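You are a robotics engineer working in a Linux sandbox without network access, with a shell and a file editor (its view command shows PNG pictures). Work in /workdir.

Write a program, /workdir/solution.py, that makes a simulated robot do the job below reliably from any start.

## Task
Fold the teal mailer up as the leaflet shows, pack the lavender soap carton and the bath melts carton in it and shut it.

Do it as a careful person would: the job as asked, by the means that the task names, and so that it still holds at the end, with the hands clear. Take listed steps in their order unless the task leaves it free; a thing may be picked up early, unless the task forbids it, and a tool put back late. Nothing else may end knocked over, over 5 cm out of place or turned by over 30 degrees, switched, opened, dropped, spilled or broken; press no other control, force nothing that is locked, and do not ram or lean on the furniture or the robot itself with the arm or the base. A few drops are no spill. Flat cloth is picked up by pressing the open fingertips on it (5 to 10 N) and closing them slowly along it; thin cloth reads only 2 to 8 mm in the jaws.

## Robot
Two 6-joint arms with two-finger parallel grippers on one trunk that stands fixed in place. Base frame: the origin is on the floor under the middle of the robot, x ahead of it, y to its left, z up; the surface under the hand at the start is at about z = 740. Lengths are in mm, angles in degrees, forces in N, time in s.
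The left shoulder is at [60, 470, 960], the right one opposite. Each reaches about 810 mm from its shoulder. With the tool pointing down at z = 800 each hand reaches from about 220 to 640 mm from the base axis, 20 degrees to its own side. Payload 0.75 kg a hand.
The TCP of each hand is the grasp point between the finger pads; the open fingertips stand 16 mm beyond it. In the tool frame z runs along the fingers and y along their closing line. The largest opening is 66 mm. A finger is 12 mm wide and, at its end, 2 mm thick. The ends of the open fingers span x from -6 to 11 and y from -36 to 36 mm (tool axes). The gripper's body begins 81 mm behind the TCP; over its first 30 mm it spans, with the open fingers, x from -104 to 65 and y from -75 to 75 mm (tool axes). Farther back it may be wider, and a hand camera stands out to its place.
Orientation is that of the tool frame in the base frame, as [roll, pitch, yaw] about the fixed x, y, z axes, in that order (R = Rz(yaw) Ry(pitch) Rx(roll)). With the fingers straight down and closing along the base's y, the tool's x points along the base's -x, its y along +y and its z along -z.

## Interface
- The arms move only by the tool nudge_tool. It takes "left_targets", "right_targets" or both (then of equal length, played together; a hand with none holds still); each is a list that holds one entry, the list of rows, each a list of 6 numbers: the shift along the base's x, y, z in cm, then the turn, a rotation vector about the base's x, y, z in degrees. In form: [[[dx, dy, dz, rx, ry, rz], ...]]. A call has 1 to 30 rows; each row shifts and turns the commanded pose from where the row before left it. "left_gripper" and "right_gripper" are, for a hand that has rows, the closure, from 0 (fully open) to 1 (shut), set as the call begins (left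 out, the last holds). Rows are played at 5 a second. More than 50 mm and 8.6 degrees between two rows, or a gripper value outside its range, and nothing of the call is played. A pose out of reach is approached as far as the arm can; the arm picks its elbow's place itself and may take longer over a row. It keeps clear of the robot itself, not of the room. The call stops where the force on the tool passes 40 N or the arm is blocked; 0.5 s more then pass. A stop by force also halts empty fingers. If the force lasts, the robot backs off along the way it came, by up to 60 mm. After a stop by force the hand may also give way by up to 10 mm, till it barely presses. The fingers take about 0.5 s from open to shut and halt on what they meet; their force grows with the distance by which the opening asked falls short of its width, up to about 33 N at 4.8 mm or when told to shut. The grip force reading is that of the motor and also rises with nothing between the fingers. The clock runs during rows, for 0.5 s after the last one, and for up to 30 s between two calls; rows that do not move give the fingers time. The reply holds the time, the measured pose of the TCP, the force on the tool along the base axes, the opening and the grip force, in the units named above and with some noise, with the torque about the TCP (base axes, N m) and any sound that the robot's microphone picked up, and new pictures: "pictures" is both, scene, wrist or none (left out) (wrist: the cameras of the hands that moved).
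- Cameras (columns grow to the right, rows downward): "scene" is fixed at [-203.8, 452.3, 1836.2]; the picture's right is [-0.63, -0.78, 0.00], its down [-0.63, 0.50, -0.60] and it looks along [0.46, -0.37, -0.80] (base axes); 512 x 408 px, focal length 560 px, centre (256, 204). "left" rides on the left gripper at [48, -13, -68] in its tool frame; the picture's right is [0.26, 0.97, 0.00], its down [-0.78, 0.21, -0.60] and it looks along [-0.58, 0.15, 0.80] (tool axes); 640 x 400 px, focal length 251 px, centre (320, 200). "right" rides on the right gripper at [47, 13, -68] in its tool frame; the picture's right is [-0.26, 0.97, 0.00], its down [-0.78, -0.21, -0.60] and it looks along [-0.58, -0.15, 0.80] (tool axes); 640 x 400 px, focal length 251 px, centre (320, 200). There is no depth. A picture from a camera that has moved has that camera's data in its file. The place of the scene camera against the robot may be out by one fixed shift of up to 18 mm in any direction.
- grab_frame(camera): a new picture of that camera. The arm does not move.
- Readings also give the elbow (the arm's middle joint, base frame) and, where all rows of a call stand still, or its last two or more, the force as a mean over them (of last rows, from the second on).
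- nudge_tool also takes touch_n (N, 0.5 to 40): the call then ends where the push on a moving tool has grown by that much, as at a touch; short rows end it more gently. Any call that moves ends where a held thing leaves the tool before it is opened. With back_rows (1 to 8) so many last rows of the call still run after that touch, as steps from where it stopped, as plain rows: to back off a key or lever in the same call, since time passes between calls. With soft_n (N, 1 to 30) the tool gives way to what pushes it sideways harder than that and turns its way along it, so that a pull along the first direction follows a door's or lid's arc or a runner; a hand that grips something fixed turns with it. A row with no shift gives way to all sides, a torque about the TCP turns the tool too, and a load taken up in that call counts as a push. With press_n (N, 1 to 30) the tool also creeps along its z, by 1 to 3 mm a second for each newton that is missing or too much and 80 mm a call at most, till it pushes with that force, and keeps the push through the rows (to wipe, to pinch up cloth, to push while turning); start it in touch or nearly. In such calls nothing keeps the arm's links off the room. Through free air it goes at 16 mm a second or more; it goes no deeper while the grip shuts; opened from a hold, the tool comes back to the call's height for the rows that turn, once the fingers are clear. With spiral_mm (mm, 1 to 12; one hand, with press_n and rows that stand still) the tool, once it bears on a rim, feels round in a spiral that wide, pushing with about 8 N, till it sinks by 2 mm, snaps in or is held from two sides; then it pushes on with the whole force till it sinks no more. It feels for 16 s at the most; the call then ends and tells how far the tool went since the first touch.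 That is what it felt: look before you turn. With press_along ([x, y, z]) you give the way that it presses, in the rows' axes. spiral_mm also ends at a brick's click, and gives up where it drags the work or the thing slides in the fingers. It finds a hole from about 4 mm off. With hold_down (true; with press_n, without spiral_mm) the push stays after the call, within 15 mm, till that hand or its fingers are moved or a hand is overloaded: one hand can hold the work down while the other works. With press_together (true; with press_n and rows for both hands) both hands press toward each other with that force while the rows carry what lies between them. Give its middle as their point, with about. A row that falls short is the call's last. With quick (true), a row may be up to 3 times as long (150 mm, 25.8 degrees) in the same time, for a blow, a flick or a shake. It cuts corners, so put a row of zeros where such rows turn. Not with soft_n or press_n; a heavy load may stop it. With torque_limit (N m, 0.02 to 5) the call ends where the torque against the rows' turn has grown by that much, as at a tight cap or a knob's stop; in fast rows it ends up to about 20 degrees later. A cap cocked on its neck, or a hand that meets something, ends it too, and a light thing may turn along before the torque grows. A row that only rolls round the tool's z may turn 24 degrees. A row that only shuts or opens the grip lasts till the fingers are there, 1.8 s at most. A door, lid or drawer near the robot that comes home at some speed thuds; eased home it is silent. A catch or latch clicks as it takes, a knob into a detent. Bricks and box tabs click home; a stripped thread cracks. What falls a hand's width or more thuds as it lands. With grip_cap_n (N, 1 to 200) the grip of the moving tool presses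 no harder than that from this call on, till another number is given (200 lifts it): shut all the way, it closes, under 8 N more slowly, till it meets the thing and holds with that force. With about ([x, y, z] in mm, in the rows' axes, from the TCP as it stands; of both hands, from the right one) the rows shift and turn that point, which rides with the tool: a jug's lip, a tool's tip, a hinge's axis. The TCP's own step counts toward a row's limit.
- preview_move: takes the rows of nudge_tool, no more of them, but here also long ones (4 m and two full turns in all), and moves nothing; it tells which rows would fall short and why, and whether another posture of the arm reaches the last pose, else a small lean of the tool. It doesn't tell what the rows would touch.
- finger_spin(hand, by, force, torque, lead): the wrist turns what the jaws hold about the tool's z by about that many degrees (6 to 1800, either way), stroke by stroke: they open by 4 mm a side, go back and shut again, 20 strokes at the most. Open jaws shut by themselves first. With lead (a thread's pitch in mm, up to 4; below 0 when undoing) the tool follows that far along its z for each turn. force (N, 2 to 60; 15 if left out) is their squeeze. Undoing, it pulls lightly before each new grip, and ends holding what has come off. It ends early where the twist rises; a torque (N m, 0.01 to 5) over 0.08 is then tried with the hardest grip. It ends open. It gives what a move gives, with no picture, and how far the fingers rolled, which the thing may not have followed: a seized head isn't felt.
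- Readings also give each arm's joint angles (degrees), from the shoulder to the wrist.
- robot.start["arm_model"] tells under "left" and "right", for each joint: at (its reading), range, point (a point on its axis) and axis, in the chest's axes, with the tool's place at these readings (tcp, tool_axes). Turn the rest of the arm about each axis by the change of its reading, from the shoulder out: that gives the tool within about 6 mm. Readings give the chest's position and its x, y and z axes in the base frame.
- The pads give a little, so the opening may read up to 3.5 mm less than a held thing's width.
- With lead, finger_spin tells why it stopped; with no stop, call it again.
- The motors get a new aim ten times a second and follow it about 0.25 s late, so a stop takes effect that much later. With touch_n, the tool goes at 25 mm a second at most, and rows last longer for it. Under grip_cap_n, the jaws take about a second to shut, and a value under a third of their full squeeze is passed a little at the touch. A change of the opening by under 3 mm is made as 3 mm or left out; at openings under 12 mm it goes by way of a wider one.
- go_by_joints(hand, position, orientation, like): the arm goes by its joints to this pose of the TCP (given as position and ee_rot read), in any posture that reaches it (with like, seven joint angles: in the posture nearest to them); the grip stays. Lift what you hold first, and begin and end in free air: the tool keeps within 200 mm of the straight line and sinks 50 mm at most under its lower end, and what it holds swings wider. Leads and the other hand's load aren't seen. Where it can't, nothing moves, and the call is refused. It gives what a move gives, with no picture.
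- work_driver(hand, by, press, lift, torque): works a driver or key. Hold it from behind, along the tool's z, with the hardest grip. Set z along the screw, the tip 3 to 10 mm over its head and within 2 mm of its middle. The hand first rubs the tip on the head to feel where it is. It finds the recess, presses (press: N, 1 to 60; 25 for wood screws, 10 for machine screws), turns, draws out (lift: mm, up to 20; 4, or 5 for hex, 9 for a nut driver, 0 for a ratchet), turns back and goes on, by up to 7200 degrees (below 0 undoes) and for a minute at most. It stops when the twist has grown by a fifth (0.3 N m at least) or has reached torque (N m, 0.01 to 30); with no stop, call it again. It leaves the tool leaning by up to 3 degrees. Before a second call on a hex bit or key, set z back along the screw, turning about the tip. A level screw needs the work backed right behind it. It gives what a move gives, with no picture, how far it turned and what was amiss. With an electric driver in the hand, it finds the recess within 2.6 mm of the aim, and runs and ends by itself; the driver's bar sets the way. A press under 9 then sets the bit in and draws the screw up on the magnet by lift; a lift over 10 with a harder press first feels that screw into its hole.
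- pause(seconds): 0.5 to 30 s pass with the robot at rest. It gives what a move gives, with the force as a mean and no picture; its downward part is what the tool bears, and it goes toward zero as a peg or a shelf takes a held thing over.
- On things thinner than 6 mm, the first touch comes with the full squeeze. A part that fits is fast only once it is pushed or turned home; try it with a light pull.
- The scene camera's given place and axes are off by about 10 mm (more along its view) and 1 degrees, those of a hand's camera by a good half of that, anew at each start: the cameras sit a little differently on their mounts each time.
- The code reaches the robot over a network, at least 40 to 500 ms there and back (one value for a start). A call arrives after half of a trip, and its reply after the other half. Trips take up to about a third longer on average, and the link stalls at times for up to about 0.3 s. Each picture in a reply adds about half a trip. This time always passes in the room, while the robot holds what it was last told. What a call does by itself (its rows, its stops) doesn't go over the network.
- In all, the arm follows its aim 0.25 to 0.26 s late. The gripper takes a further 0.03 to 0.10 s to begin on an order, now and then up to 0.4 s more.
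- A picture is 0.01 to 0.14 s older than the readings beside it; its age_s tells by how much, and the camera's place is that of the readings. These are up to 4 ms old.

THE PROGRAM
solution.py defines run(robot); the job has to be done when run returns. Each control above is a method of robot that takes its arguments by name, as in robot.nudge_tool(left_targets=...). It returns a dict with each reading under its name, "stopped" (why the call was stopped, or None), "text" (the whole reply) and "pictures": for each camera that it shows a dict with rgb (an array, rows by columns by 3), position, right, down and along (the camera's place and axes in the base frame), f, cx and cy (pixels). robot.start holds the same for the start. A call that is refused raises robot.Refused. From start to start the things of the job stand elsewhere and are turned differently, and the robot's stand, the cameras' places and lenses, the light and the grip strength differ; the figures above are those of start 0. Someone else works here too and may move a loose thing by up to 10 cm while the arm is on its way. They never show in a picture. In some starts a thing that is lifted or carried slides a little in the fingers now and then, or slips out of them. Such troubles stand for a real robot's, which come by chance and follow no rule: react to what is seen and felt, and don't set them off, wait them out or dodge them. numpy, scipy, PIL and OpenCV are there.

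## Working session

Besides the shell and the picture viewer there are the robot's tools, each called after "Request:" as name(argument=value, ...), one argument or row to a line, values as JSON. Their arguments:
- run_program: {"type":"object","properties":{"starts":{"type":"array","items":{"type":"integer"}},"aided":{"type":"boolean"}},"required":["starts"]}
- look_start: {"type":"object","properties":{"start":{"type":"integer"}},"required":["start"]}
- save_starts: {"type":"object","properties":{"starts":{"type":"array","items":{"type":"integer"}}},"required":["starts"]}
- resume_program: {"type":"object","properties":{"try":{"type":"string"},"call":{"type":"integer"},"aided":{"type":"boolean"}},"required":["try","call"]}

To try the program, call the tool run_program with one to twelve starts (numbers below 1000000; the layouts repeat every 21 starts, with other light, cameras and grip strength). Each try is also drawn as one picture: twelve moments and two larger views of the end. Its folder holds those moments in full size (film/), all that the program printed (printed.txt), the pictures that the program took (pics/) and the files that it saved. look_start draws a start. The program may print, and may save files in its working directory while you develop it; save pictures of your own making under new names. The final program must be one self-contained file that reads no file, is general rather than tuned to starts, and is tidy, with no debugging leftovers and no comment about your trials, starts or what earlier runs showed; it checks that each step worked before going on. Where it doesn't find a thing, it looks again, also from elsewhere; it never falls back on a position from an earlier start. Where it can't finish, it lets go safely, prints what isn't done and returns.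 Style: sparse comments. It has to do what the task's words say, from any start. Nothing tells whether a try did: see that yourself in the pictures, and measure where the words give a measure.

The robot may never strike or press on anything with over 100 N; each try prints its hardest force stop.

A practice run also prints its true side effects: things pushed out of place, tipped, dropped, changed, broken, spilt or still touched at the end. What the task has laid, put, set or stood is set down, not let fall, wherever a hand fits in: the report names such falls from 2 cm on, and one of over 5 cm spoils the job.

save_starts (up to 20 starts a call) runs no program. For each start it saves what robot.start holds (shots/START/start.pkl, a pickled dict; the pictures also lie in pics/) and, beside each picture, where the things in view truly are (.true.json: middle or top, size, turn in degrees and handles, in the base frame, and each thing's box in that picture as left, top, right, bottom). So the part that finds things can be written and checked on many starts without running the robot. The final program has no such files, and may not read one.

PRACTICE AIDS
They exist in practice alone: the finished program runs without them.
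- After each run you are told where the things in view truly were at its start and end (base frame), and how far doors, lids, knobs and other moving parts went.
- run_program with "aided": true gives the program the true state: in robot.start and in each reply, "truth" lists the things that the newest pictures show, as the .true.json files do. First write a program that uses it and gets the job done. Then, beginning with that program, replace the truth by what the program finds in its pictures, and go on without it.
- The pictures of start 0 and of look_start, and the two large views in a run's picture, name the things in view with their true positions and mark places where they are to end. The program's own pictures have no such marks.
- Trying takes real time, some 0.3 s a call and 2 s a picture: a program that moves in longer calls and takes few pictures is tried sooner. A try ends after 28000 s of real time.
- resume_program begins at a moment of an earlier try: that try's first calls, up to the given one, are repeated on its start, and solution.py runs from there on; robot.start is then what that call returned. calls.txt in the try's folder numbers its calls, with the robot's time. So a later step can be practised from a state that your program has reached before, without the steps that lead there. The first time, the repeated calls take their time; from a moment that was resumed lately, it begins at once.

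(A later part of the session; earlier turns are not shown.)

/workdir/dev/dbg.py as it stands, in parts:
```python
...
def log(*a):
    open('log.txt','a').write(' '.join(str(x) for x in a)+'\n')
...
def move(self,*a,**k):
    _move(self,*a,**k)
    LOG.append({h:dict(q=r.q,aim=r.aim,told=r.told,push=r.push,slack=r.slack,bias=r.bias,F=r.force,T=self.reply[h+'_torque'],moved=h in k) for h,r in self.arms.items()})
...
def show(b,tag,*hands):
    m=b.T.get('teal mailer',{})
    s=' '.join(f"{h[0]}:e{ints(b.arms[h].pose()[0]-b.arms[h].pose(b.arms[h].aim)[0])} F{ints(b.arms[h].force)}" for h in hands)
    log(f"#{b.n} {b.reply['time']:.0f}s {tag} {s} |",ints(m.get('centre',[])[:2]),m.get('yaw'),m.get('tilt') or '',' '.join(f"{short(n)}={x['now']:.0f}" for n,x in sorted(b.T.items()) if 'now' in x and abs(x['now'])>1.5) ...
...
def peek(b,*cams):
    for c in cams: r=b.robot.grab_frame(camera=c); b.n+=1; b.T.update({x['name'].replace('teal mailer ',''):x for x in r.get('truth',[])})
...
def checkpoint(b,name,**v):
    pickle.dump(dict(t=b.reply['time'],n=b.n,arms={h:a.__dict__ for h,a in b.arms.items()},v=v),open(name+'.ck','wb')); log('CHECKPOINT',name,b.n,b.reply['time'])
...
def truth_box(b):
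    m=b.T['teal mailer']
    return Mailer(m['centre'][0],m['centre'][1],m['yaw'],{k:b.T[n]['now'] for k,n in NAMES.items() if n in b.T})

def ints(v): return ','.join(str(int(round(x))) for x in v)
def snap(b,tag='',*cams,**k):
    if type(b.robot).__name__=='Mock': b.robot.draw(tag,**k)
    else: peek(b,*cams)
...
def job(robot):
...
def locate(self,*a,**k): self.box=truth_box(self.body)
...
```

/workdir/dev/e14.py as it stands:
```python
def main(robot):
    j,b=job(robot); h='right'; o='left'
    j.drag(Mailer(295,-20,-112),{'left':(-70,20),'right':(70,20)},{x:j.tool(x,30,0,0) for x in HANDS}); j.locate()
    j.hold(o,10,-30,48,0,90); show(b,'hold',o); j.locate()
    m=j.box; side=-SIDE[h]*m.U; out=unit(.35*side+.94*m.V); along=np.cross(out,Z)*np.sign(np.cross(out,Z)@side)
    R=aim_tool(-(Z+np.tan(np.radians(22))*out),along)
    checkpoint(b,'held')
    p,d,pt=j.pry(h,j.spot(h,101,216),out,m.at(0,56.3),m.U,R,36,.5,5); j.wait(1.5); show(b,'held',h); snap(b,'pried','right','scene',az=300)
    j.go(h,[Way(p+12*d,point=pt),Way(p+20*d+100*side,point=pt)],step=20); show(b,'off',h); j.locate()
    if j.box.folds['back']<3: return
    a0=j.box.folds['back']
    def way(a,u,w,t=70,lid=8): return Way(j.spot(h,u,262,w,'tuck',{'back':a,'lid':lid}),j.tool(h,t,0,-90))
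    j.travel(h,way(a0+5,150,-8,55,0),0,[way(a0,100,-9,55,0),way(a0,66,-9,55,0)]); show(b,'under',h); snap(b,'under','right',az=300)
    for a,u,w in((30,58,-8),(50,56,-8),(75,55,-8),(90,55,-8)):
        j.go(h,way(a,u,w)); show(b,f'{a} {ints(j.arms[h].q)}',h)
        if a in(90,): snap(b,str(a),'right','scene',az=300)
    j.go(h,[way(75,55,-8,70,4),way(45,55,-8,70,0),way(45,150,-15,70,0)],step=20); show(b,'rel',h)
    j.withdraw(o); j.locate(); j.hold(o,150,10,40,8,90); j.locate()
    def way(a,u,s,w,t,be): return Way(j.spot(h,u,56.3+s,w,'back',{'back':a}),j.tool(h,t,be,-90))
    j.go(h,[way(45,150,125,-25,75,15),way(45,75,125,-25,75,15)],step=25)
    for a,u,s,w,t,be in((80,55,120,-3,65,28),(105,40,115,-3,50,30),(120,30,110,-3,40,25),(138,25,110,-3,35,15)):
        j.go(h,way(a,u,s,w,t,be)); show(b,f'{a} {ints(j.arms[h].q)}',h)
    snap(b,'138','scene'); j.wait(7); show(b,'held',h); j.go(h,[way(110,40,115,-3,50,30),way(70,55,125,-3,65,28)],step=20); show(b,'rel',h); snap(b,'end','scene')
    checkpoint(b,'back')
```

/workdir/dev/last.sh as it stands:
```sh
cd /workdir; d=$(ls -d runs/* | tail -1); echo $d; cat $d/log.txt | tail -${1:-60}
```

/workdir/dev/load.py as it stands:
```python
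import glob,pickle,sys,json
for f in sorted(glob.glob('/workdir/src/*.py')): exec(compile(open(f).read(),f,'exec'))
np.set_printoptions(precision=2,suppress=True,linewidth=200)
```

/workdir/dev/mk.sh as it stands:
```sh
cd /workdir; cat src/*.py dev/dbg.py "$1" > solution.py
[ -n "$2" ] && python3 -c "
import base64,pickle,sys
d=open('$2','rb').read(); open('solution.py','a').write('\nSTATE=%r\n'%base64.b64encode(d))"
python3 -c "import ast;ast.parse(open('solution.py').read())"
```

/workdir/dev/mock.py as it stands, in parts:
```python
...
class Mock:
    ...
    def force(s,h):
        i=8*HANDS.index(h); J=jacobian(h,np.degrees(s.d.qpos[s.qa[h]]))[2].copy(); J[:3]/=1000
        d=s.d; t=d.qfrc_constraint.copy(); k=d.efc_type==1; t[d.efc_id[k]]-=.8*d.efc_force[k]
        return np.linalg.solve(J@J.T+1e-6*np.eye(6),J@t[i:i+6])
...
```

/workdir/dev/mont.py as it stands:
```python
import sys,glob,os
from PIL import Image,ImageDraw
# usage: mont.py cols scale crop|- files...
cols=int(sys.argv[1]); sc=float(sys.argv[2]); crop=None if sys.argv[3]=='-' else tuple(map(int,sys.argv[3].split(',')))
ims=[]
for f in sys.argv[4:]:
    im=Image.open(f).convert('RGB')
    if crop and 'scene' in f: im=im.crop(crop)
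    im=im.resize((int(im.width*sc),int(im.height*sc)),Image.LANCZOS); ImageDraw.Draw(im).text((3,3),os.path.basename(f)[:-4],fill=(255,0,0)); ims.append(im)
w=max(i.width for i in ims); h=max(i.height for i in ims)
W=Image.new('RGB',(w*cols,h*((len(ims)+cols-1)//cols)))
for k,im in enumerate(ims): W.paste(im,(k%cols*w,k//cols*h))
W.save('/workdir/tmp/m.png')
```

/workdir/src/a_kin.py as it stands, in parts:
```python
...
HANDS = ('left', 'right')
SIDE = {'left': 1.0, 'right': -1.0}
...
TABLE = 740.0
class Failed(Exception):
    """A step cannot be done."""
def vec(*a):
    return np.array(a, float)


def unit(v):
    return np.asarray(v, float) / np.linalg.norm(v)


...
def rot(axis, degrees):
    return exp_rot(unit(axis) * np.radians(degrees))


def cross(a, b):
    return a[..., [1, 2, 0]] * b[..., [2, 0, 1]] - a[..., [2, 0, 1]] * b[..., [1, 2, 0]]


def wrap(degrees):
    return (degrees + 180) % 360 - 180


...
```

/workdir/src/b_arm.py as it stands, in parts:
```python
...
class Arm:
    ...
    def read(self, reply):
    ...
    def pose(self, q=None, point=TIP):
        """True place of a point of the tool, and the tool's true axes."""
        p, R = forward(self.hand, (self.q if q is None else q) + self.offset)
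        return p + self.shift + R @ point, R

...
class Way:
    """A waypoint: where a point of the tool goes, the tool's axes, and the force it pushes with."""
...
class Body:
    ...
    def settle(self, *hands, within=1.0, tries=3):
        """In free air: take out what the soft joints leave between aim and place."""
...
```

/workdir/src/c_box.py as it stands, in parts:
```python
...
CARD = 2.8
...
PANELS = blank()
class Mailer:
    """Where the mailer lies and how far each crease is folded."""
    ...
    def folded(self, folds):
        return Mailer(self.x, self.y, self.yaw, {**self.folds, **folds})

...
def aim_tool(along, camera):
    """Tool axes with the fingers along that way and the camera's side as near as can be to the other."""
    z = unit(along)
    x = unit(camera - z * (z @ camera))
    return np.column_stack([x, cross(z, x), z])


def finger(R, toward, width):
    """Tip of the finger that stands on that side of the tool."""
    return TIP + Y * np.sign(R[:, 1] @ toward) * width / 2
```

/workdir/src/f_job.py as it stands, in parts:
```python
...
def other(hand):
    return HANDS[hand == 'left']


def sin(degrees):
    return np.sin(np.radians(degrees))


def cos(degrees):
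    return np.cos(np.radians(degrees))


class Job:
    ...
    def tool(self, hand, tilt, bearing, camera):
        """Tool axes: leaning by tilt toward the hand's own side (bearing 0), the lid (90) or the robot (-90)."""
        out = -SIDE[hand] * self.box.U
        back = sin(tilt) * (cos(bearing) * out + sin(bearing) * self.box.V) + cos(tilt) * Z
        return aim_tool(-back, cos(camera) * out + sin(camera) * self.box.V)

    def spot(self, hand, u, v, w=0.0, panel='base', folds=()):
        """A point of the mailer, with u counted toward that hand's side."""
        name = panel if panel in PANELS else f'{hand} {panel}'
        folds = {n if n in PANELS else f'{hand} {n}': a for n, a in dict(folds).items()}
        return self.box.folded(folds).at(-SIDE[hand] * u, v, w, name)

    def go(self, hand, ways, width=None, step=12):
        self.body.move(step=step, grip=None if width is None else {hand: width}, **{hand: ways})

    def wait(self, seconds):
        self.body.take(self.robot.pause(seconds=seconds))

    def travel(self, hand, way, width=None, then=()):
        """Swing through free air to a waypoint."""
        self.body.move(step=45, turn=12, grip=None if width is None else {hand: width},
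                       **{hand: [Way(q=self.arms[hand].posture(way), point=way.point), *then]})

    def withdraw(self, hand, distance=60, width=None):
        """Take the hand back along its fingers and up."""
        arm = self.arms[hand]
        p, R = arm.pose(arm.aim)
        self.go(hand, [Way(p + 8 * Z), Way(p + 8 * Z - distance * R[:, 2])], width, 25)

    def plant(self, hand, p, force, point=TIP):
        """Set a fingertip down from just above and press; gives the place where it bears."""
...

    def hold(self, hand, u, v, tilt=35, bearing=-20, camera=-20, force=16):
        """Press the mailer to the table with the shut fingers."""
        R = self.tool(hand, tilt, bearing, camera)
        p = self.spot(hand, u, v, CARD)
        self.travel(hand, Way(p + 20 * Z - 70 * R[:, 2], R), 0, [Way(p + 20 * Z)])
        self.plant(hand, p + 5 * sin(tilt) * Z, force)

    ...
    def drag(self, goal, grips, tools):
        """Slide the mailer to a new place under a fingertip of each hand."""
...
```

Request:
resume_program(
  try="runs/021_start15",
  call=25,
  aided=true,
)

```text
start 15: the program ran to its end; ended at 65 s after 19 calls; force stops 0; side effects: gift box is still touched; picture: runs/022_start15/film.png
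truly, at the start (base frame, mm): teal mailer middle [348.0, 19.0, 741.0], turned -96.0 degrees; lavender soap carton middle [535.0, 204.0, 749.0], turned 55.0 degrees; teal mailer inside top [352.0, 19.0, 743.0], turned -96.0 degrees; bath melts carton middle [442.0, -269.0, 749.0], turned -25.0 degrees; teal mailer right inner wall middle [327.0, -174.0, 741.0], turned to 0.0 degrees (shut 90.0, open 0.0); teal mailer right wall top middle [330.0, -140.0, 741.0], turned to 0.0 degrees (shut 90.0, open 0.0); teal mailer right outer wall middle [334.0, -105.0, 741.0], turned to -0.0 degrees (shut 90.0, open 0.0); teal mailer right front ear middle [249.0, -86.0, 741.0], turned to -0.0 degrees (shut 90.0, open 0.0); teal mailer right back ear middle [422.0, -105.0, 741.0], turned to 0.0 degrees (shut 90.0, open 0.0); teal mailer front wall middle [261.0, 29.0, 741.0], turned to 0.0 degrees (shut 90.0, open 0.0); teal mailer right lid wing middle [510.0, -105.0, 741.0], turned to 0.0 degrees (shut 90.0, open 0.0); teal mailer back wall middle [436.0, 9.0, 741.0], turned to -0.0 degrees (shut 90.0, open 0.0); teal mailer lid middle [521.0, 0.0, 741.0], turned to -0.0 degrees (shut 90.0, open 0.0); teal mailer left front ear middle [275.0, 143.0, 741.0], turned to -0.0 degrees (shut 90.0, open 0.0); teal mailer left outer wall middle [362.0, 143.0, 741.0], turned to -0.0 degrees (shut 90.0, open 0.0)
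truly, at the end (base frame, mm): teal mailer middle [306.0, -20.0, 741.0], turned -106.0 degrees; lavender soap carton middle [535.0, 204.0, 749.0], turned 55.0 degrees; teal mailer inside top [310.0, -21.0, 743.0], turned -106.0 degrees; bath melts carton middle [442.0, -269.0, 749.0], turned -25.0 degrees; teal mailer front wall middle [222.0, 5.0, 742.0], turned to 0.0 degrees (shut 90.0, open 0.0); teal mailer right lid wing middle [444.0, -170.0, 742.0], turned to 0.7 degrees (shut 90.0, open 0.0); teal mailer left outer wall middle [341.0, 100.0, 742.0], turned to 0.0 degrees (shut 90.0, open 0.0); teal mailer lid middle [474.0, -69.0, 742.0], turned to 0.3 degrees (shut 90.0, open 0.0); teal mailer right back ear middle [357.0, -154.0, 742.0], turned to 0.0 degrees (shut 90.0, open 0.0); teal mailer back wall middle [391.0, -45.0, 741.0], turned to -0.0 degrees (shut 90.0, open 0.0); teal mailer tuck flap middle [553.0, -92.0, 742.0], turned to -0.3 degrees (shut 90.0, open 0.0); teal mailer right front ear middle [191.0, -105.0, 742.0], turned to 0.0 degrees (shut 90.0, open 0.0); teal mailer right outer wall middle [271.0, -140.0, 742.0], turned to 0.0 degrees (shut 90.0, open 0.0); teal mailer left back ear middle [422.0, 66.0, 742.0], turned to 0.0 degrees (shut 90.0, open 0.0); teal mailer right wall top middle [261.0, -173.0, 742.0], turned to 0.0 degrees (shut 90.0, open 0.0); teal mailer left lid wing middle [504.0, 32.0, 742.0], turned to -0.1 degrees (shut 90.0, open 0.0)
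truly, parts that move: teal mailer right inner wall turns from 90 (shut) to 0 (open) degrees: 0 at the start, 0 to 0 on the way, -0 at the end; teal mailer right wall top turns from 90 (shut) to 0 (open) degrees: 0 at the start, 0 to 0 on the way, 0 at the end; teal mailer right outer wall turns from 90 (shut) to 0 (open) degrees: -0 at the start, -0 to -0 on the way, 0 at the end; teal mailer right front ear turns from 90 (shut) to 0 (open) degrees: -0 at the start, -0 to -0 on the way, 0 at the end; teal mailer right back ear turns from 90 (shut) to 0 (open) degrees: 0 at the start, 0 to 0 on the way, 0 at the end; teal mailer front wall turns from 90 (shut) to 0 (open) degrees: 0 at the start, 0 to 0 on the way, 0 at the end; teal mailer right lid wing turns from 90 (shut) to 0 (open) degrees: 0 at the start, 0 to 4.6 on the way, 0.7 at the end; teal mailer back wall turns from 90 (shut) to 0 (open) degrees: -0 at the start, -0 to 12.3 on the way, -0 at the end
```

```bash
cd /workdir && sh dev/last.sh; d=$(ls -d runs/* | tail -1); python3 dev/mont.py 2 1.2 - $(ls $d/pics/*right.png | tail -3)
```

```text
runs/022_start15
#29 53s planted out 5.2 along -0.3 z 2.1 r:e0,0,0 F-3,-2,9 | 307,-20 -106.0   
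#31 54s k2 out 4.6 along -0.4 z 2.8 r:e2,-1,1 F5,-1,2 | 307,-20 -106.0   
#32 55s k0 out -0.6 along -1.4 z 2.3 r:e0,1,0 F6,-1,3 | 307,-20 -106.0   
#33 56s k-2 out -0.6 along -1.4 z 2.4 r:e2,0,0 F7,0,4 | 307,-20 -106.0   
#35 57s unload out -1.4 along -0.7 z 2.4 r:e1,0,0 F8,-3,-2 | 306,-20 -106.0   
#36 58s a1 out -1.5 along -0.4 z 4.6 r:e0,1,0 F8,0,-2 | 306,-20 -106.0   
#37 59s a2 out -1.2 along -0.5 z 7.6 r:e0,1,0 F9,-1,-2 | 306,-20 -106.0   
#38 59s a4 out -1.7 along -0.3 z 13.1 r:e0,1,0 F9,0,-2 | 306,-20 -106.0  BW=3 L=2 
#40 61s a7 out -2.4 along 0.1 z 20.6 r:e0,0,-1 F10,0,-2 | 306,-20 -106.0  BW=4 L=3 RLW=2 
#41 62s a10 out -3.5 along 0.7 z 28.3 r:e0,0,-1 F9,0,-1 | 306,-20 -106.0  BW=6 L=5 RLW=2 
#42 63s a15 out -6.4 along 2.1 z 41.4 r:e0,0,-2 F8,0,0 | 306,-20 -106.0  BW=9 L=8 RLW=4 
#43 64s a20 out -10.0 along 3.4 z 53.9 r:e0,0,-2 F8,0,-2 | 306,-20 -106.0  BW=12 L=10 RLW=5 
#44 65s a25 out -34.8 along 1.5 z 65.4 r:e-14,14,-3 F4,2,-1 | 306,-20 -106.0   
```

View /workdir/tmp/m.png

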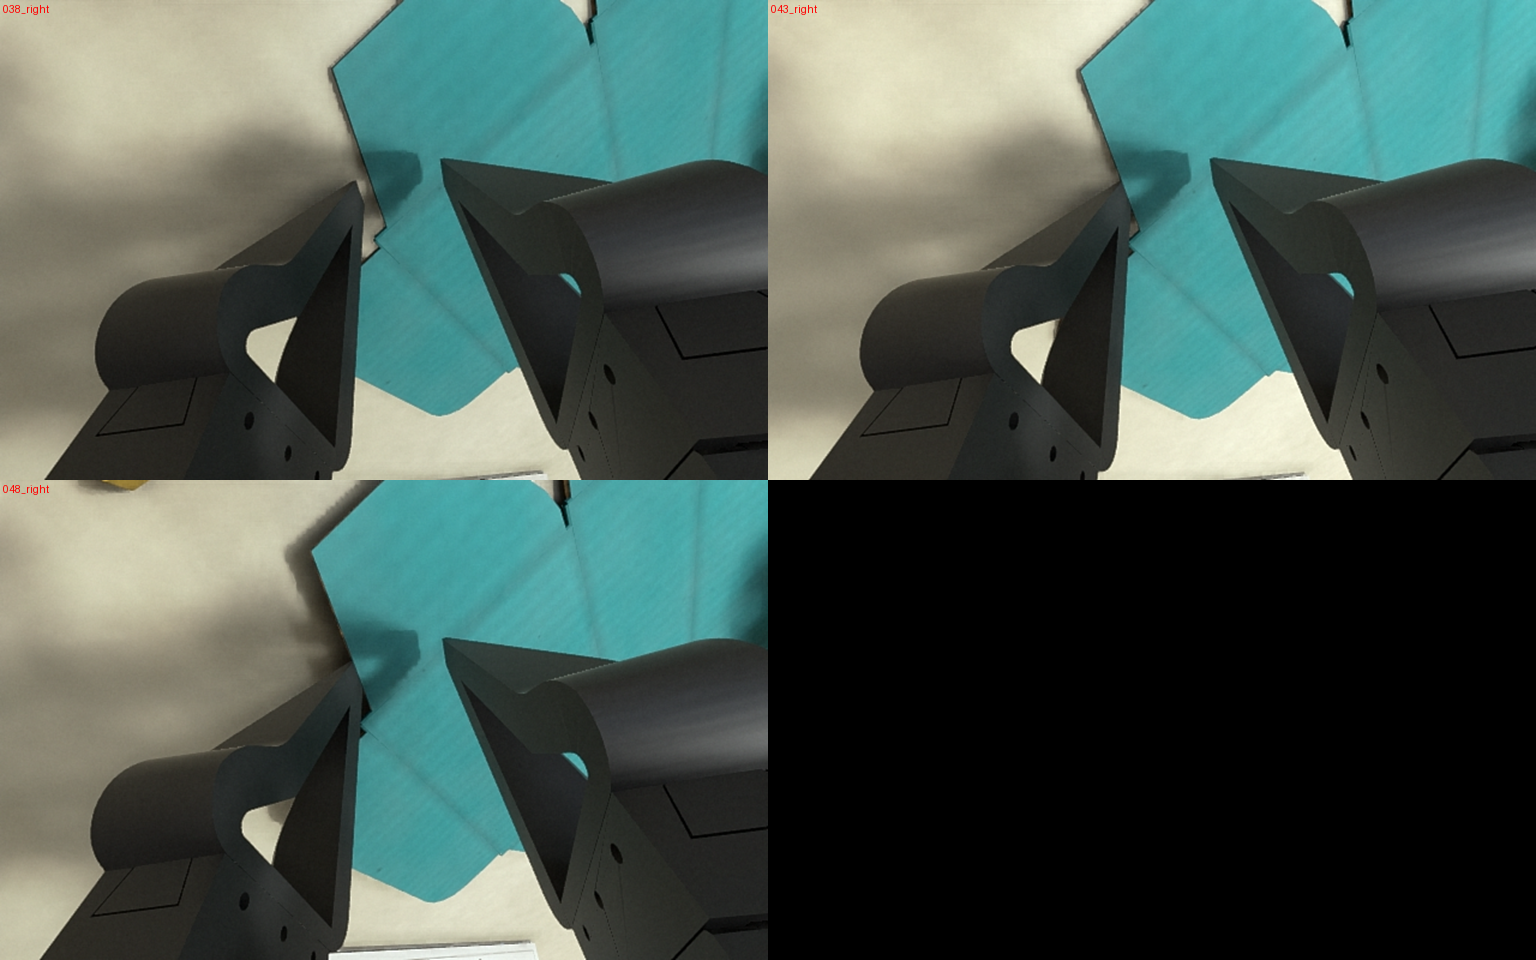

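```bash
cd /workdir && cat > dev/e15.py <<'E'
def main(robot):
    j,b=job(robot); h='right'; a=j.arms[h]
    m=j.box; side=-SIDE[h]*m.U; out=unit(.35*side+.94*m.V); along=np.cross(out,Z)*np.sign(np.cross(out,Z)@side)
    R=aim_tool(-(Z+np.tan(np.radians(22))*out),along); edge=j.spot(h,101,216)
    pt=finger(R,out,30)
    def sh(t):
        d=a.pose(point=pt)[0]-edge; show(b,f'{t} out {d@out:.1f} along {d@along:.1f} z {d[2]:.1f} {ints(a.q)}',h)
    j.travel(h,Way(edge+4*out+45*Z,R,point=pt),30)
    at=j.plant(h,edge+4*out,5,pt); sh('planted')
    e=edge+Z*(at-edge)[2]-.5*out
    j.go(h,[Way(e,push=-3*out-5*Z,point=pt),Way(push=-3*out-Z,point=pt)]); sh('unload')
    pivot=m.at(0,56.3,(at-edge)[2])
    for an in (5,10,15,20,25,30,35,40):
        s=rot(m.U,an); j.go(h,Way(pivot+s@(e-pivot),rot(m.U,an*1.2)@R,-3*s@out,pt),step=8); sh(f'a{an}')
        if an>=7 and b.T['back wall']['now']<1.5: break
E
sh dev/mk.sh dev/e15.py runs/021_start15/held.ck
```

```text
(no output)
```

Request:
resume_program(
  try="runs/021_start15",
  call=25,
  aided=true,
)

```text
start 15: the program ran to its end; ended at 57 s after 8 calls; force stops 0; side effects: gift box is still touched; picture: runs/023_start15/film.png
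truly, at the start (base frame, mm): teal mailer middle [348.0, 19.0, 741.0], turned -96.0 degrees; lavender soap carton middle [535.0, 204.0, 749.0], turned 55.0 degrees; teal mailer inside top [352.0, 19.0, 743.0], turned -96.0 degrees; bath melts carton middle [442.0, -269.0, 749.0], turned -25.0 degrees; teal mailer right inner wall middle [327.0, -174.0, 741.0], turned to 0.0 degrees (shut 90.0, open 0.0); teal mailer right wall top middle [330.0, -140.0, 741.0], turned to 0.0 degrees (shut 90.0, open 0.0); teal mailer right outer wall middle [334.0, -105.0, 741.0], turned to -0.0 degrees (shut 90.0, open 0.0); teal mailer right front ear middle [249.0, -86.0, 741.0], turned to -0.0 degrees (shut 90.0, open 0.0); teal mailer right back ear middle [422.0, -105.0, 741.0], turned to 0.0 degrees (shut 90.0, open 0.0); teal mailer front wall middle [261.0, 29.0, 741.0], turned to 0.0 degrees (shut 90.0, open 0.0); teal mailer right lid wing middle [510.0, -105.0, 741.0], turned to 0.0 degrees (shut 90.0, open 0.0); teal mailer back wall middle [436.0, 9.0, 741.0], turned to -0.0 degrees (shut 90.0, open 0.0); teal mailer lid middle [521.0, 0.0, 741.0], turned to -0.0 degrees (shut 90.0, open 0.0); teal mailer left front ear middle [275.0, 143.0, 741.0], turned to -0.0 degrees (shut 90.0, open 0.0); teal mailer left outer wall middle [362.0, 143.0, 741.0], turned to -0.0 degrees (shut 90.0, open 0.0)
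truly, at the end (base frame, mm): teal mailer middle [307.0, -20.0, 741.0], turned -106.0 degrees; lavender soap carton middle [535.0, 204.0, 749.0], turned 55.0 degrees; teal mailer inside top [310.0, -21.0, 743.0], turned -106.0 degrees; bath melts carton middle [442.0, -269.0, 749.0], turned -25.0 degrees; teal mailer front wall middle [222.0, 5.0, 742.0], turned to 0.0 degrees (shut 90.0, open 0.0); teal mailer right lid wing middle [445.0, -169.0, 742.0], turned to 1.1 degrees (shut 90.0, open 0.0); teal mailer lid middle [474.0, -68.0, 742.0], turned to 0.0 degrees (shut 90.0, open 0.0); teal mailer right back ear middle [358.0, -154.0, 742.0], turned to 0.0 degrees (shut 90.0, open 0.0); teal mailer tuck flap middle [554.0, -91.0, 742.0], turned to 0.1 degrees (shut 90.0, open 0.0); teal mailer back wall middle [391.0, -44.0, 741.0], turned to -0.0 degrees (shut 90.0, open 0.0); teal mailer right front ear middle [191.0, -106.0, 742.0], turned to 0.0 degrees (shut 90.0, open 0.0); teal mailer right outer wall middle [272.0, -140.0, 742.0], turned to 0.0 degrees (shut 90.0, open 0.0); teal mailer left back ear middle [422.0, 67.0, 742.0], turned to 0.0 degrees (shut 90.0, open 0.0); teal mailer right wall top middle [262.0, -173.0, 742.0], turned to 0.0 degrees (shut 90.0, open 0.0); teal mailer left lid wing middle [504.0, 33.0, 742.0], turned to 0.0 degrees (shut 90.0, open 0.0); teal mailer right inner wall middle [252.0, -206.0, 742.0], turned to -0.0 degrees (shut 90.0, open 0.0)
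truly, parts that move: teal mailer right inner wall turns from 90 (shut) to 0 (open) degrees: 0 at the start, 0 to 0 on the way, -0 at the end; teal mailer right wall top turns from 90 (shut) to 0 (open) degrees: 0 at the start, 0 to 0 on the way, 0 at the end; teal mailer right outer wall turns from 90 (shut) to 0 (open) degrees: -0 at the start, -0 to -0 on the way, 0 at the end; teal mailer right front ear turns from 90 (shut) to 0 (open) degrees: -0 at the start, -0 to -0 on the way, 0 at the end; teal mailer right back ear turns from 90 (shut) to 0 (open) degrees: 0 at the start, 0 to 0 on the way, 0 at the end; teal mailer front wall turns from 90 (shut) to 0 (open) degrees: 0 at the start, 0 to 0 on the way, 0 at the end; teal mailer right lid wing turns from 90 (shut) to 0 (open) degrees: 0 at the start, 0 to 1.9 on the way, 1.1 at the end; teal mailer back wall turns from 90 (shut) to 0 (open) degrees: -0 at the start, -0 to 6.4 on the way, -0 at the end
```

```bash
cd /workdir && sh dev/last.sh
```

```text
runs/023_start15
#29 53s planted out 5.5 along 0.0 z 1.8 26,55,61,23,75,-36 r:e0,0,0 F1,0,12 | 307,-20 -106.0   
#30 54s unload out -0.9 along -0.7 z 3.3 27,55,62,23,75,-35 r:e0,1,1 F2,-3,-2 | 307,-20 -106.0   
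#31 55s a5 out -1.5 along -0.5 z 16.2 28,50,68,20,68,-34 r:e0,1,0 F8,1,-2 | 307,-20 -106.0  BW=3 L=2 
#32 56s a10 out -3.2 along 0.8 z 29.2 30,45,75,16,62,-31 r:e0,0,0 F8,0,-2 | 307,-20 -106.0  BW=6 L=5 RLW=2 
#33 57s a15 out -17.4 along -0.8 z 41.1 34,41,80,12,57,-28 r:e-8,9,-2 F4,2,-1 | 307,-20 -106.0   
```

```bash
cd /workdir && cat > dev/e16.py <<'E'
def main(robot):
    j,b=job(robot); h='right'; a=j.arms[h]
    for lean,N,turn in ((22,5,0),(22,2,0),(22,10,0),(10,5,0),(35,5,0),(22,5,1.2)):
        j.locate(); m=j.box.folded(dict.fromkeys(PANELS,0)); side=-SIDE[h]*m.U; out=unit(.35*side+.94*m.V); along=np.cross(out,Z)*np.sign(np.cross(out,Z)@side)
        R=aim_tool(-(Z+np.tan(np.radians(lean))*out),along); edge=m.at(101,216)
        pt=finger(R,out,30); o=[]
        def sh(t):
            ez=truth_box(b).at(101,216,0,'right wing')[2]-TABLE; d=a.pose(point=pt)[0]-edge
            o.append(f'{t}:{d[2]-z0-ez:.1f}({ez:.0f},{d@out:.1f},{d@along:.1f},F{a.force@out:.0f})'); return d[2]-z0-ez
        j.travel(h,Way(edge+4*out+25*Z,R,point=pt),30)
        at=j.plant(h,edge+4*out,5,pt); z0=(at-edge)[2]
        e=edge+Z*z0-.5*out
        j.go(h,Way(e-Z,push=-N*out-5*Z,point=pt)); sh('pre')
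        pivot=m.at(0,56.3,z0)
        for an in (0,2,5,8,8,8,10):
            s=rot(m.U,an); j.go(h,Way(pivot+s@(e-pivot),rot(m.U,an*turn)@R,-N*s@out,pt),step=8)
            if sh(an)>6: break
        log(lean,N,turn,f'z0={z0:.1f}',*o)
        p=a.pose(point=pt)[0]; j.go(h,Way(p+8*out+3*Z,point=pt))
E
sh dev/mk.sh dev/e16.py runs/021_start15/held.ck
```

```text
(no output)
```

Request:
resume_program(
  try="runs/021_start15",
  call=25,
  aided=true,
)

```text
start 15: the program ran to its end; ended at 131 s after 82 calls; force stops 0; side effects: gift box is still touched; picture: runs/024_start15/film.png
truly, at the start (base frame, mm): teal mailer middle [348.0, 19.0, 741.0], turned -96.0 degrees; lavender soap carton middle [535.0, 204.0, 749.0], turned 55.0 degrees; teal mailer inside top [352.0, 19.0, 743.0], turned -96.0 degrees; bath melts carton middle [442.0, -269.0, 749.0], turned -25.0 degrees; teal mailer right inner wall middle [327.0, -174.0, 741.0], turned to 0.0 degrees (shut 90.0, open 0.0); teal mailer right wall top middle [330.0, -140.0, 741.0], turned to 0.0 degrees (shut 90.0, open 0.0); teal mailer right outer wall middle [334.0, -105.0, 741.0], turned to -0.0 degrees (shut 90.0, open 0.0); teal mailer right front ear middle [249.0, -86.0, 741.0], turned to -0.0 degrees (shut 90.0, open 0.0); teal mailer right back ear middle [422.0, -105.0, 741.0], turned to 0.0 degrees (shut 90.0, open 0.0); teal mailer front wall middle [261.0, 29.0, 741.0], turned to 0.0 degrees (shut 90.0, open 0.0); teal mailer right lid wing middle [510.0, -105.0, 741.0], turned to 0.0 degrees (shut 90.0, open 0.0); teal mailer back wall middle [436.0, 9.0, 741.0], turned to -0.0 degrees (shut 90.0, open 0.0); teal mailer lid middle [521.0, 0.0, 741.0],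 turned to -0.0 degrees (shut 90.0, open 0.0); teal mailer left front ear middle [275.0, 143.0, 741.0], turned to -0.0 degrees (shut 90.0, open 0.0); teal mailer left outer wall middle [362.0, 143.0, 741.0], turned to -0.0 degrees (shut 90.0, open 0.0)
truly, at the end (base frame, mm): teal mailer middle [303.0, -18.0, 741.0], turned -107.0 degrees; lavender soap carton middle [535.0, 204.0, 749.0], turned 55.0 degrees; teal mailer inside top [307.0, -20.0, 743.0], turned -107.0 degrees; bath melts carton middle [442.0, -269.0, 749.0], turned -25.0 degrees; teal mailer front wall middle [219.0, 7.0, 742.0], turned to 0.0 degrees (shut 90.0, open 0.0); teal mailer right lid wing middle [439.0, -171.0, 742.0], turned to 1.2 degrees (shut 90.0, open 0.0); teal mailer lid middle [470.0, -70.0, 742.0], turned to -0.1 degrees (shut 90.0, open 0.0); teal mailer tuck flap middle [549.0, -94.0, 742.0], turned to 0.4 degrees (shut 90.0, open 0.0); teal mailer back wall middle [387.0, -44.0, 742.0], turned to 0.0 degrees (shut 90.0, open 0.0); teal mailer right back ear middle [352.0, -154.0, 742.0], turned to 0.0 degrees (shut 90.0, open 0.0); teal mailer right front ear middle [187.0, -103.0, 742.0], turned to 0.0 degrees (shut 90.0, open 0.0); teal mailer right outer wall middle [266.0, -138.0, 742.0], turned to 0.0 degrees (shut 90.0, open 0.0); teal mailer left inner wall middle [360.0, 167.0, 742.0], turned to -0.0 degrees (shut 90.0, open 0.0); teal mailer right wall top middle [256.0, -171.0, 742.0], turned to -0.0 degrees (shut 90.0, open 0.0); teal mailer left lid wing middle [501.0, 31.0, 742.0], turned to 0.4 degrees (shut 90.0, open 0.0); teal mailer right inner wall middle [246.0, -204.0, 742.0], turned to -0.0 degrees (shut 90.0, open 0.0)
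truly, parts that move: teal mailer right inner wall turns from 90 (shut) to 0 (open) degrees: 0 at the start, 0 to 0 on the way, -0 at the end; teal mailer right wall top turns from 90 (shut) to 0 (open) degrees: 0 at the start, 0 to 0 on the way, -0 at the end; teal mailer right outer wall turns from 90 (shut) to 0 (open) degrees: -0 at the start, -0 to -0 on the way, 0 at the end; teal mailer right front ear turns from 90 (shut) to 0 (open) degrees: -0 at the start, -0 to -0 on the way, 0 at the end; teal mailer right back ear turns from 90 (shut) to 0 (open) degrees: 0 at the start, 0 to 0 on the way, 0 at the end; teal mailer front wall turns from 90 (shut) to 0 (open) degrees: 0 at the start, 0 to 0 on the way, 0 at the end; teal mailer right lid wing turns from 90 (shut) to 0 (open) degrees: 0 at the start, 0 to 5.2 on the way, 1.2 at the end; teal mailer back wall turns from 90 (shut) to 0 (open) degrees: -0 at the start, -0 to 6.6 on the way, 0 at the end
```

```bash
cd /workdir && sh dev/last.sh
```

```text
runs/024_start15
22 5 0 z0=2.1 pre:0.1(0,3.5,1.2,F7) 0:0.3(0,-1.2,0.0,F7) 2:0.3(4,-1.3,0.0,F7) 5:0.0(13,-1.5,0.3,F7) 8:0.3(20,-2.4,0.7,F7) 8:0.2(21,-2.8,0.9,F8) 8:0.3(21,-2.8,0.9,F8) 10:0.6(26,-3.3,1.3,F7)
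22 2 0 z0=2.0 pre:0.2(0,4.2,0.2,F6) 0:0.5(0,-0.5,0.3,F5) 2:0.5(3,-0.6,0.8,F5) 5:0.5(11,-1.1,1.1,F5) 8:0.5(19,-1.8,1.6,F5) 8:0.9(19,-1.8,1.5,F5) 8:0.7(19,-1.8,1.4,F5) 10:24.4(0,-8.7,0.6,F3)
22 10 0 z0=2.0 pre:0.2(1,-1.1,-0.3,F13) 0:0.2(0,-2.6,0.7,F12) 2:0.4(3,-3.7,1.4,F10) 5:0.1(11,-4.0,1.8,F12) 8:0.2(19,-5.0,1.9,F11) 8:-0.1(20,-5.2,2.0,F11) 8:0.1(20,-5.1,2.0,F11) 10:0.0(25,-5.6,2.4,F11)
10 5 0 z0=1.8 pre:-0.6(0,3.5,3.2,F4) 0:-0.5(1,-0.3,1.4,F6) 2:-0.4(5,-0.5,1.0,F6) 5:-0.4(12,-0.8,1.2,F7) 8:-0.2(21,-1.3,1.7,F7) 8:-0.3(21,-1.3,1.6,F7) 8:-0.3(21,-1.5,2.1,F7) 10:-0.5(26,-2.4,1.7,F7)
35 5 0 z0=2.8 pre:-0.4(0,1.8,1.9,F8) 0:0.1(0,-0.4,1.5,F7) 2:0.3(4,-0.7,1.9,F8) 5:0.1(12,-1.1,2.1,F8) 8:0.2(21,-1.9,2.5,F8) 8:0.2(21,-1.9,2.5,F8) 8:0.1(21,-2.0,2.6,F8) 10:26.3(0,-16.8,0.4,F3)
22 5 1.2 z0=2.1 pre:-0.2(0,0.6,-1.1,F7) 0:0.1(1,-0.1,-0.3,F8) 2:0.1(6,-0.0,-0.2,F7) 5:-0.2(15,-0.7,0.1,F8) 8:-0.0(23,-1.6,0.6,F7) 8:-0.2(23,-1.5,0.6,F7) 8:-0.1(23,-1.6,0.6,F8) 10:-0.6(28,-2.4,1.0,F8)
```

```bash
cd /workdir && python3 - <<'E'
s=open('dev/e14.py').read()
L=s.split('\n')
L=[l for l in L if 'j.drag(' not in l and "j.hold(o,10" not in l and "checkpoint(b,'held')" not in l]
s='\n'.join(L).replace('np.radians(22)','np.radians(13)').replace('R,36,.5,5)','R,36,1.1,8)')
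open('dev/e17.py','w').write(s)
E
sh dev/mk.sh dev/e17.py runs/021_start15/held.ck
```

```text
(no output)
```

Request:
resume_program(
  try="runs/021_start15",
  call=25,
  aided=true,
)

```text
start 15: the program ran to its end; ended at 111 s after 36 calls; force stops 0; side effects: gift box left side is still touched; picture: runs/025_start15/film.png
truly, at the start (base frame, mm): teal mailer middle [348.0, 19.0, 741.0], turned -96.0 degrees; lavender soap carton middle [535.0, 204.0, 749.0], turned 55.0 degrees; teal mailer inside top [352.0, 19.0, 743.0], turned -96.0 degrees; bath melts carton middle [442.0, -269.0, 749.0], turned -25.0 degrees; teal mailer right inner wall middle [327.0, -174.0, 741.0], turned to 0.0 degrees (shut 90.0, open 0.0); teal mailer right wall top middle [330.0, -140.0, 741.0], turned to 0.0 degrees (shut 90.0, open 0.0); teal mailer right outer wall middle [334.0, -105.0, 741.0], turned to -0.0 degrees (shut 90.0, open 0.0); teal mailer right front ear middle [249.0, -86.0, 741.0], turned to -0.0 degrees (shut 90.0, open 0.0); teal mailer right back ear middle [422.0, -105.0, 741.0], turned to 0.0 degrees (shut 90.0, open 0.0); teal mailer front wall middle [261.0, 29.0, 741.0], turned to 0.0 degrees (shut 90.0, open 0.0); teal mailer right lid wing middle [510.0, -105.0, 741.0], turned to 0.0 degrees (shut 90.0, open 0.0); teal mailer back wall middle [436.0, 9.0, 741.0], turned to -0.0 degrees (shut 90.0, open 0.0); teal mailer lid middle [521.0, 0.0, 741.0], turned to -0.0 degrees (shut 90.0, open 0.0); teal mailer left front ear middle [275.0, 143.0, 741.0], turned to -0.0 degrees (shut 90.0, open 0.0); teal mailer left outer wall middle [362.0, 143.0, 741.0], turned to -0.0 degrees (shut 90.0, open 0.0)
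truly, at the end (base frame, mm): teal mailer middle [312.0, -16.0, 742.0], turned -101.0 degrees; lavender soap carton middle [535.0, 204.0, 749.0], turned 55.0 degrees; teal mailer inside top [316.0, -16.0, 743.0], turned -101.0 degrees; bath melts carton middle [445.0, -270.0, 749.0], turned -30.0 degrees; teal mailer left wall top middle [342.0, 141.0, 741.0], turned to 0.4 degrees (shut 90.0, open 0.0); teal mailer left inner wall middle [349.0, 175.0, 742.0], turned to -0.0 degrees (shut 90.0, open 0.0); teal mailer left outer wall middle [336.0, 107.0, 741.0], turned to -0.0 degrees (shut 90.0, open 0.0); teal mailer right lid wing middle [373.0, -135.0, 857.0], turned to 1.2 degrees (shut 90.0, open 0.0); teal mailer lid middle [394.0, -32.0, 856.0], turned to 1.3 degrees (shut 90.0, open 0.0); teal mailer left back ear middle [397.0, 85.0, 771.0], turned to -0.7 degrees (shut 90.0, open 0.0); teal mailer tuck flap middle [411.0, -35.0, 937.0], turned to 1.2 degrees (shut 90.0, open 0.0); teal mailer left front ear middle [249.0, 114.0, 742.0], turned to 1.3 degrees (shut 90.0, open 0.0); teal mailer right back ear middle [352.0, -141.0, 771.0], turned to -0.5 degrees (shut 90.0, open 0.0); teal mailer back wall middle [375.0, -28.0, 772.0], turned to 76.2 degrees (shut 90.0, open 0.0); teal mailer left lid wing middle [414.0, 72.0, 857.0], turned to -0.0 degrees (shut 90.0, open 0.0); teal mailer right outer wall middle [288.0, -138.0, 742.0], turned to 0.0 degrees (shut 90.0, open 0.0)
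truly, parts that move: teal mailer right inner wall turns from 90 (shut) to 0 (open) degrees: 0 at the start, 0 to 0 on the way, -0 at the end; teal mailer right wall top turns from 90 (shut) to 0 (open) degrees: 0 at the start, 0 to 0 on the way, -0 at the end; teal mailer right outer wall turns from 90 (shut) to 0 (open) degrees: -0 at the start, -0 to -0 on the way, 0 at the end; teal mailer right front ear turns from 90 (shut) to 0 (open) degrees: -0 at the start, -0 to -0 on the way, 0 at the end; teal mailer right back ear turns from 90 (shut) to 0 (open) degrees: 0 at the start, -0.5 to 0 on the way, -0.5 at the end; teal mailer front wall turns from 90 (shut) to 0 (open) degrees: 0 at the start, 0 to 0.1 on the way, 0.1 at the end; teal mailer right lid wing turns from 90 (shut) to 0 (open) degrees: 0 at the start, 0 to 6 on the way, 1.2 at the end; teal mailer back wall turns from 90 (shut) to 0 (open) degrees: -0 at the start, -0 to 134.6 on the way, 76.2 at the end
```

```bash
cd /workdir && sh dev/last.sh
```

```text
runs/025_start15
#31 58s pried r:e0,-1,-5 F7,-3,1 | 305,-19 -107.0  BW=24 L=15 RLW=6 
#32 60s held r:e-1,-1,-5 F8,-2,1 | 305,-19 -107.0  BW=24 L=15 RLW=6 
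#35 63s off r:e1,0,-1 F1,1,-1 | 305,-19 -107.0  BW=6 L=-2 
#36 67s under r:e2,-1,0 F-6,-4,4 | 306,-18 -105.0  BW=6 
#38 70s 30 17,38,104,108,53,-53 r:e2,-4,-7 F3,-1,-5 | 308,-17 -104.0  BW=27 L=10 
#39 72s 50 21,26,114,111,50,-51 r:e4,-4,-4 F3,-1,-4 | 309,-16 -103.0  BW=47 L=11 
#40 74s 75 31,13,126,119,44,-53 r:e5,-3,-2 F3,0,-1 | 310,-15 -101.0  BW=74 L=10 
#41 75s 90 39,8,133,130,40,-59 r:e4,-1,-1 F4,1,-2 | 311,-14 -101.0  BW=91 L=9 
#44 79s rel r:e1,0,0 F3,1,-1 | 311,-14 -101.0  BW=38 
#54 96s 80 26,37,100,82,66,-31 r:e3,-1,0 F5,0,-2 | 312,-16 -101.0  BW=78 L=4 
#55 98s 105 35,29,103,70,54,-10 r:e4,-1,0 F3,1,-1 | 312,-16 -101.0  BW=102 L=4 
#56 99s 120 43,26,105,61,42,5 r:e3,0,1 F3,2,-2 | 312,-16 -101.0  BW=118 L=4 
#57 100s 138 51,25,110,58,29,13 r:e4,0,1 F3,1,-1 | 312,-16 -101.0  BW=135 L=5 
#59 108s held r:e3,0,1 F3,1,-1 | 312,-16 -101.0  BW=135 L=5 
#60 110s rel r:e0,0,0 F-3,-2,2 | 312,-16 -101.0  BW=76 
CHECKPOINT back 61 110.4
```

```bash
cd /workdir && python3 - <<'E'
s=open('src/f_job.py').read()
i=s.index('    def hold(')
s=s[:i]+'''    def hold(self, hand, u, v, tilt, bearing, camera, force=18):
        """Press the mailer to the table with the shut fingers."""
        R = self.tool(hand, tilt, bearing, camera)
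        p = self.spot(hand, u, v, CARD)
        self.travel(hand, Way(p + 20 * Z - 85 * R[:, 2], R), 0, [Way(p + 20 * Z)])
        self.plant(hand, p + 2.5 * sin(tilt) * Z, force)

    def drag(self, goal, grips, tools):
        """Slide the mailer to a new place under a fingertip of each hand."""
        start, force = self.box, 9
        for h in HANDS:
            p, R = start.at(*grips[h], CARD), tools[h]
            self.travel(h, Way(p + 20 * Z - 85 * R[:, 2], R), 0, [Way(p + 20 * Z)])
        first = {h: self.plant(h, start.at(*grips[h], CARD + 2.5), force) for h in HANDS}
        paths = {h: [] for h in HANDS}
        for t in np.linspace(0, 1, 5)[1:]:
            box = Mailer(start.x + (goal.x - start.x) * t, start.y + (goal.y - start.y) * t, start.yaw + wrap(goal.yaw - start.yaw) * t)
            turn = box.R @ start.R.T
            for h, path in paths.items():
                p = box.at(0, 0) + turn @ (first[h] - start.at(0, 0))
                path.append(Way(p, turn @ tools[h], force * (0.6 * unit(p - (path[-1].p if path else first[h]) + 1e-6) - Z)))
        self.body.move(step=14, **paths)
        show(self.body, 'dragged', *HANDS)
        self.body.move(**{h: Way(push=-3 * Z) for h in HANDS})
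        ends = {h: self.arms[h].pose() for h in HANDS}
        self.body.move(step=25, **{h: [Way(p + 8 * Z), Way(p + 20 * Z - 85 * R[:, 2])] for h, (p, R) in ends.items()})

    def pry(self, hand, edge, out, pivot, axis, camera, angle, force):
        """Raise a flat panel's edge by friction till its crease keeps a bend; ends with the shut tips before the gap."""
        arm, width = self.arms[hand], 24
        R = aim_tool(-cos(13) * Z - sin(13) * out, camera)
        point = finger(R, out, width)
        self.travel(hand, Way(edge + 5 * out + 45 * Z, R, point=point), width)
        at = self.plant(hand, edge + 5 * out, 5, point)
        floor = Z * (at - edge)[2]
        self.go(hand, [Way(edge + floor - out, push=-force * out - 5 * Z, point=point), Way(push=-force * out - 1.5 * Z, point=point)])
        met = arm.pose(point=point)[0]
        edge, pivot = edge + out * ((met - edge) @ out), pivot * vec(1, 1, 0) + TABLE * Z
        ways = []
        for a in np.linspace(0, angle, 6)[1:]:
            swing = rot(axis, a)
            ways.append(Way(floor + pivot + swing @ (edge - pivot), rot(axis, 1.05 * a) @ R, -force * swing @ out, point))
        self.go(hand, ways, step=7)
        self.wait(1.5)
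        away = swing @ out
        slip = (ways[-1].p - arm.pose(point=point)[0]) @ away
        show(self.body, f'pried {slip:.1f} floor {floor[2]:.1f}', hand)
        low = aim_tool(-cos(54) * Z - sin(54) * out, camera)
        self.go(hand, [Way(ways[-1].p + 3 * away, point=point), Way(edge + 12 * out + Z * (ways[-1].p - edge)[2], point=point)])
        self.go(hand, [Way(edge + 14 * out + 14 * Z, low), Way(edge + 8 * out + floor + 2.5 * Z)], 0)
        self.body.settle(hand)
        show(self.body, 'low', hand)
        return slip < 7, edge + floor + 2.5 * Z

    def bend(self, hand, panel, u, v, folds, R, force=0.0, gap=1.0):
        """Waypoint with the shut tips against the outside of a panel that is folded so far."""
        p, inward = self.spot(hand, u, v, -gap, panel, folds), self.spot(hand, u, v, 1 - gap, panel, folds)
        return Way(p, R, force * (inward - p))

    def crease(self, hand, way, seconds):
        """Push on till the tips have come to the waypoint, and give the crease time to set."""
        arm, force = self.arms[hand], np.linalg.norm(way.push)
        inward = way.push / force
        for _ in range(3):
            short = (way.p - arm.pose()[0]) @ inward
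            if short < 1:
                break
            force += min(0.5 * short, 2.5)
            self.go(hand, Way(push=force * inward))
        self.wait(seconds)
        show(self.body, f'crease {force:.1f} short {(way.p - arm.pose()[0]) @ inward:.1f}', hand)

    def raise_back(self, hand):
        self.hold(other(hand), 0, -44, 48, -90, 180)
        self.locate()
        box, side = self.box, -SIDE[hand] * self.box.U
        out = cos(20) * box.V + sin(20) * side
        held, edge = self.pry(hand, self.spot(hand, 102, 215.6), out, box.at(0, 56.3), box.U, side - sin(20) * out, 36, 8)
        if not held:
            raise Failed('slipped')
        ways = [Way(edge - 9 * out)]
        for angle, u, v, gap, bearing in ((30, 98, 202, 7, 70), (55, 95, 195, 2, 70), (80, 90, 185, 1, 65), (100, 65, 170, 1, 60),
                                          (120, 45, 165, 1, 60), (136, 35, 165, 1, 60)):
            ways.append(self.bend(hand, 'lid', u, v, {'back': angle, 'lid': 5}, self.tool(hand, 54, bearing, bearing - 90), 2, gap))
        self.go(hand, ways, step=14)
        self.crease(hand, ways[-1], 7)
        self.go(hand, [Way(w.p) for w in ways[-2:2:-1]] + [Way(self.spot(hand, 130, 150, 130), ways[1].R)], step=22)
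        self.withdraw(other(hand), 90)

    def raise_front(self, hand):
        self.hold(other(hand), 40, 8, 25, -10, -90)
        self.locate()
        box, side = self.box, -SIDE[hand] * self.box.U
        held, edge = self.pry(hand, self.spot(hand, 40, -119), -box.V, box.at(0, -56.3), -box.U, -side, 38, 11)
        if not held:
            raise Failed('slipped')
        ways = [Way(edge + 9 * box.V)]
        for angle, v, gap, tilt in ((35, -108, 4, 54), (60, -106, 1, 54), (85, -106, 1, 52), (110, -106, 1, 46), (125, -106, 1, 42), (136, -106, 1, 40)):
            ways.append(self.bend(hand, 'front', 40, v, {'front': angle}, self.tool(hand, tilt, -90, 180), 3 + angle / 70, gap))
        self.go(hand, ways, step=9)
        self.crease(hand, ways[-1], 7)
        self.go(hand, [Way(w.p, w.R) for w in ways[-2:1:-1]] + [Way(self.spot(hand, 40, -130, 90))], step=16)
        self.withdraw(other(hand), 90)

    def fold_ear(self, hand, wall):
        s, ear = (1 if wall == 'back' else -1), wall + ' ear'
        first, last = (10, -35) if s > 0 else (-10, 10)

        def way(angle, force=0.0, gap=2.0, u=130):
            R = self.tool(hand, 45, first + (last - first) * angle / 135, 90)
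            return self.bend(hand, ear, u, 88 * s, {ear: angle}, R, force, gap)
        self.travel(hand, way(0, 0, 20, 200), 0, [way(0, 0, 20)])
        ways = [way(0, 0, 8), way(30, 1.5, 5), way(60, 1.5), way(90, 2), way(115, 2), way(136, 2)]
        self.go(hand, ways, step=12)
        self.crease(hand, ways[-1], 6)
        self.go(hand, [way(115), way(90), way(65), Way(self.spot(hand, 175, 30 * s, 75))], step=18)

    def roll_wall(self, hand):
        box, side = self.box, -SIDE[hand] * self.box.U
        axis = np.cross(side, Z)
        held, edge = self.pry(hand, self.spot(hand, 225, 0), side, self.spot(hand, 160, 0), axis, box.V, 38, 7)
        if not held:
            raise Failed('slipped')
        ways = [Way(edge - 9 * side)]
        for angle, gap in ((15, 4), (35, 1), (55, 1), (75, 1), (90, 1)):
            ways.append(self.bend(hand, 'inner', 212, 0, {'outer': angle, 'top': 15, 'inner': 8}, self.tool(hand, 54, 0, 90), 1, gap))
        self.go(hand, ways, step=14)
        show(self.body, 'up', hand)
        snap(self.body, 'up', hand, az=270 if hand == 'left' else 90)
        for turn, tilt, width in ((45, 45, 56), (70, 30, 56), (90, 15, 60), (110, 8, 58), (130, 4, 50), (145, 2, 40), (158, 0, 30), (170, 0, 20), (180, 0, 9)):
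            lean = aim_tool(-Z - np.tan(np.radians(tilt)) * side + 0.15 * box.V, box.V)
            way = self.bend(hand, 'inner', 210, 0, {'outer': 90, 'top': turn / 2, 'inner': turn / 2}, lean, 2.5 * (turn < 140), 1)
            way.point = finger(lean, Z - side, width)
            self.go(hand, way, width, step=8)
            show(self.body, f'roll {turn} w{self.arms[hand].width}', hand)
            if turn in (90, 130, 170):
                snap(self.body, str(turn), hand, az=180)
        self.go(hand, Way(point=way.point), 0)
        self.wait(1)
        show(self.body, f'pinched w{self.arms[hand].width}', hand)
        self.go(hand, Way(), 30)
        show(self.body, 'open', hand)
        snap(self.body, 'open', hand, 'scene', az=180)
'''
open('src/f_job.py','w').write(s)
E
cat > dev/e18.py <<'E'
def main(robot):
    j,b=job(robot); h='right'; o='left'
    j.drag(Mailer(385,0,-145),{'left':(-75,-25),'right':(75,25)},{x:j.tool(x,30,20*(1 if x=='right' else -1),20*(1 if x=='right' else -1)) for x in HANDS}); peek(b,'scene'); j.locate(); show(b,'at')
    checkpoint(b,'p1')
    j.raise_back(h); peek(b,'scene'); j.locate(); show(b,'back'); snap(b,'back')
    checkpoint(b,'back')
    j.raise_front(o); peek(b,'scene'); j.locate(); show(b,'front'); snap(b,'front')
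    checkpoint(b,'front')
    j.drag(Mailer(380,0,-90),{'left':(-70,-5),'right':(70,-5)},{'left':j.tool(o,22,-20,-20),'right':j.tool(h,25,0,0)}); peek(b,'scene'); j.locate(); show(b,'at')
    checkpoint(b,'p2')
E
sh dev/mk.sh dev/e18.py && python3 dev/mock.py
```

```text
  File "solution.py", line 580, in move     _move(self,*a,**k)   File "solution.py", line 234, in move     plan, rows, states = self.plan(paths, step, turn), {h: [] for h in paths}, []   File "solution.py", line 227, in plan     raise Failed(f'the {h} arm cannot reach {np.round(p0 + d * t)} ({error:.0f}, {q.round()})') sol.Failed: the right arm cannot reach [339. -65. 745.] (0, [ 54.  33. 111.  23.   6. -27.])
 real 3s
```

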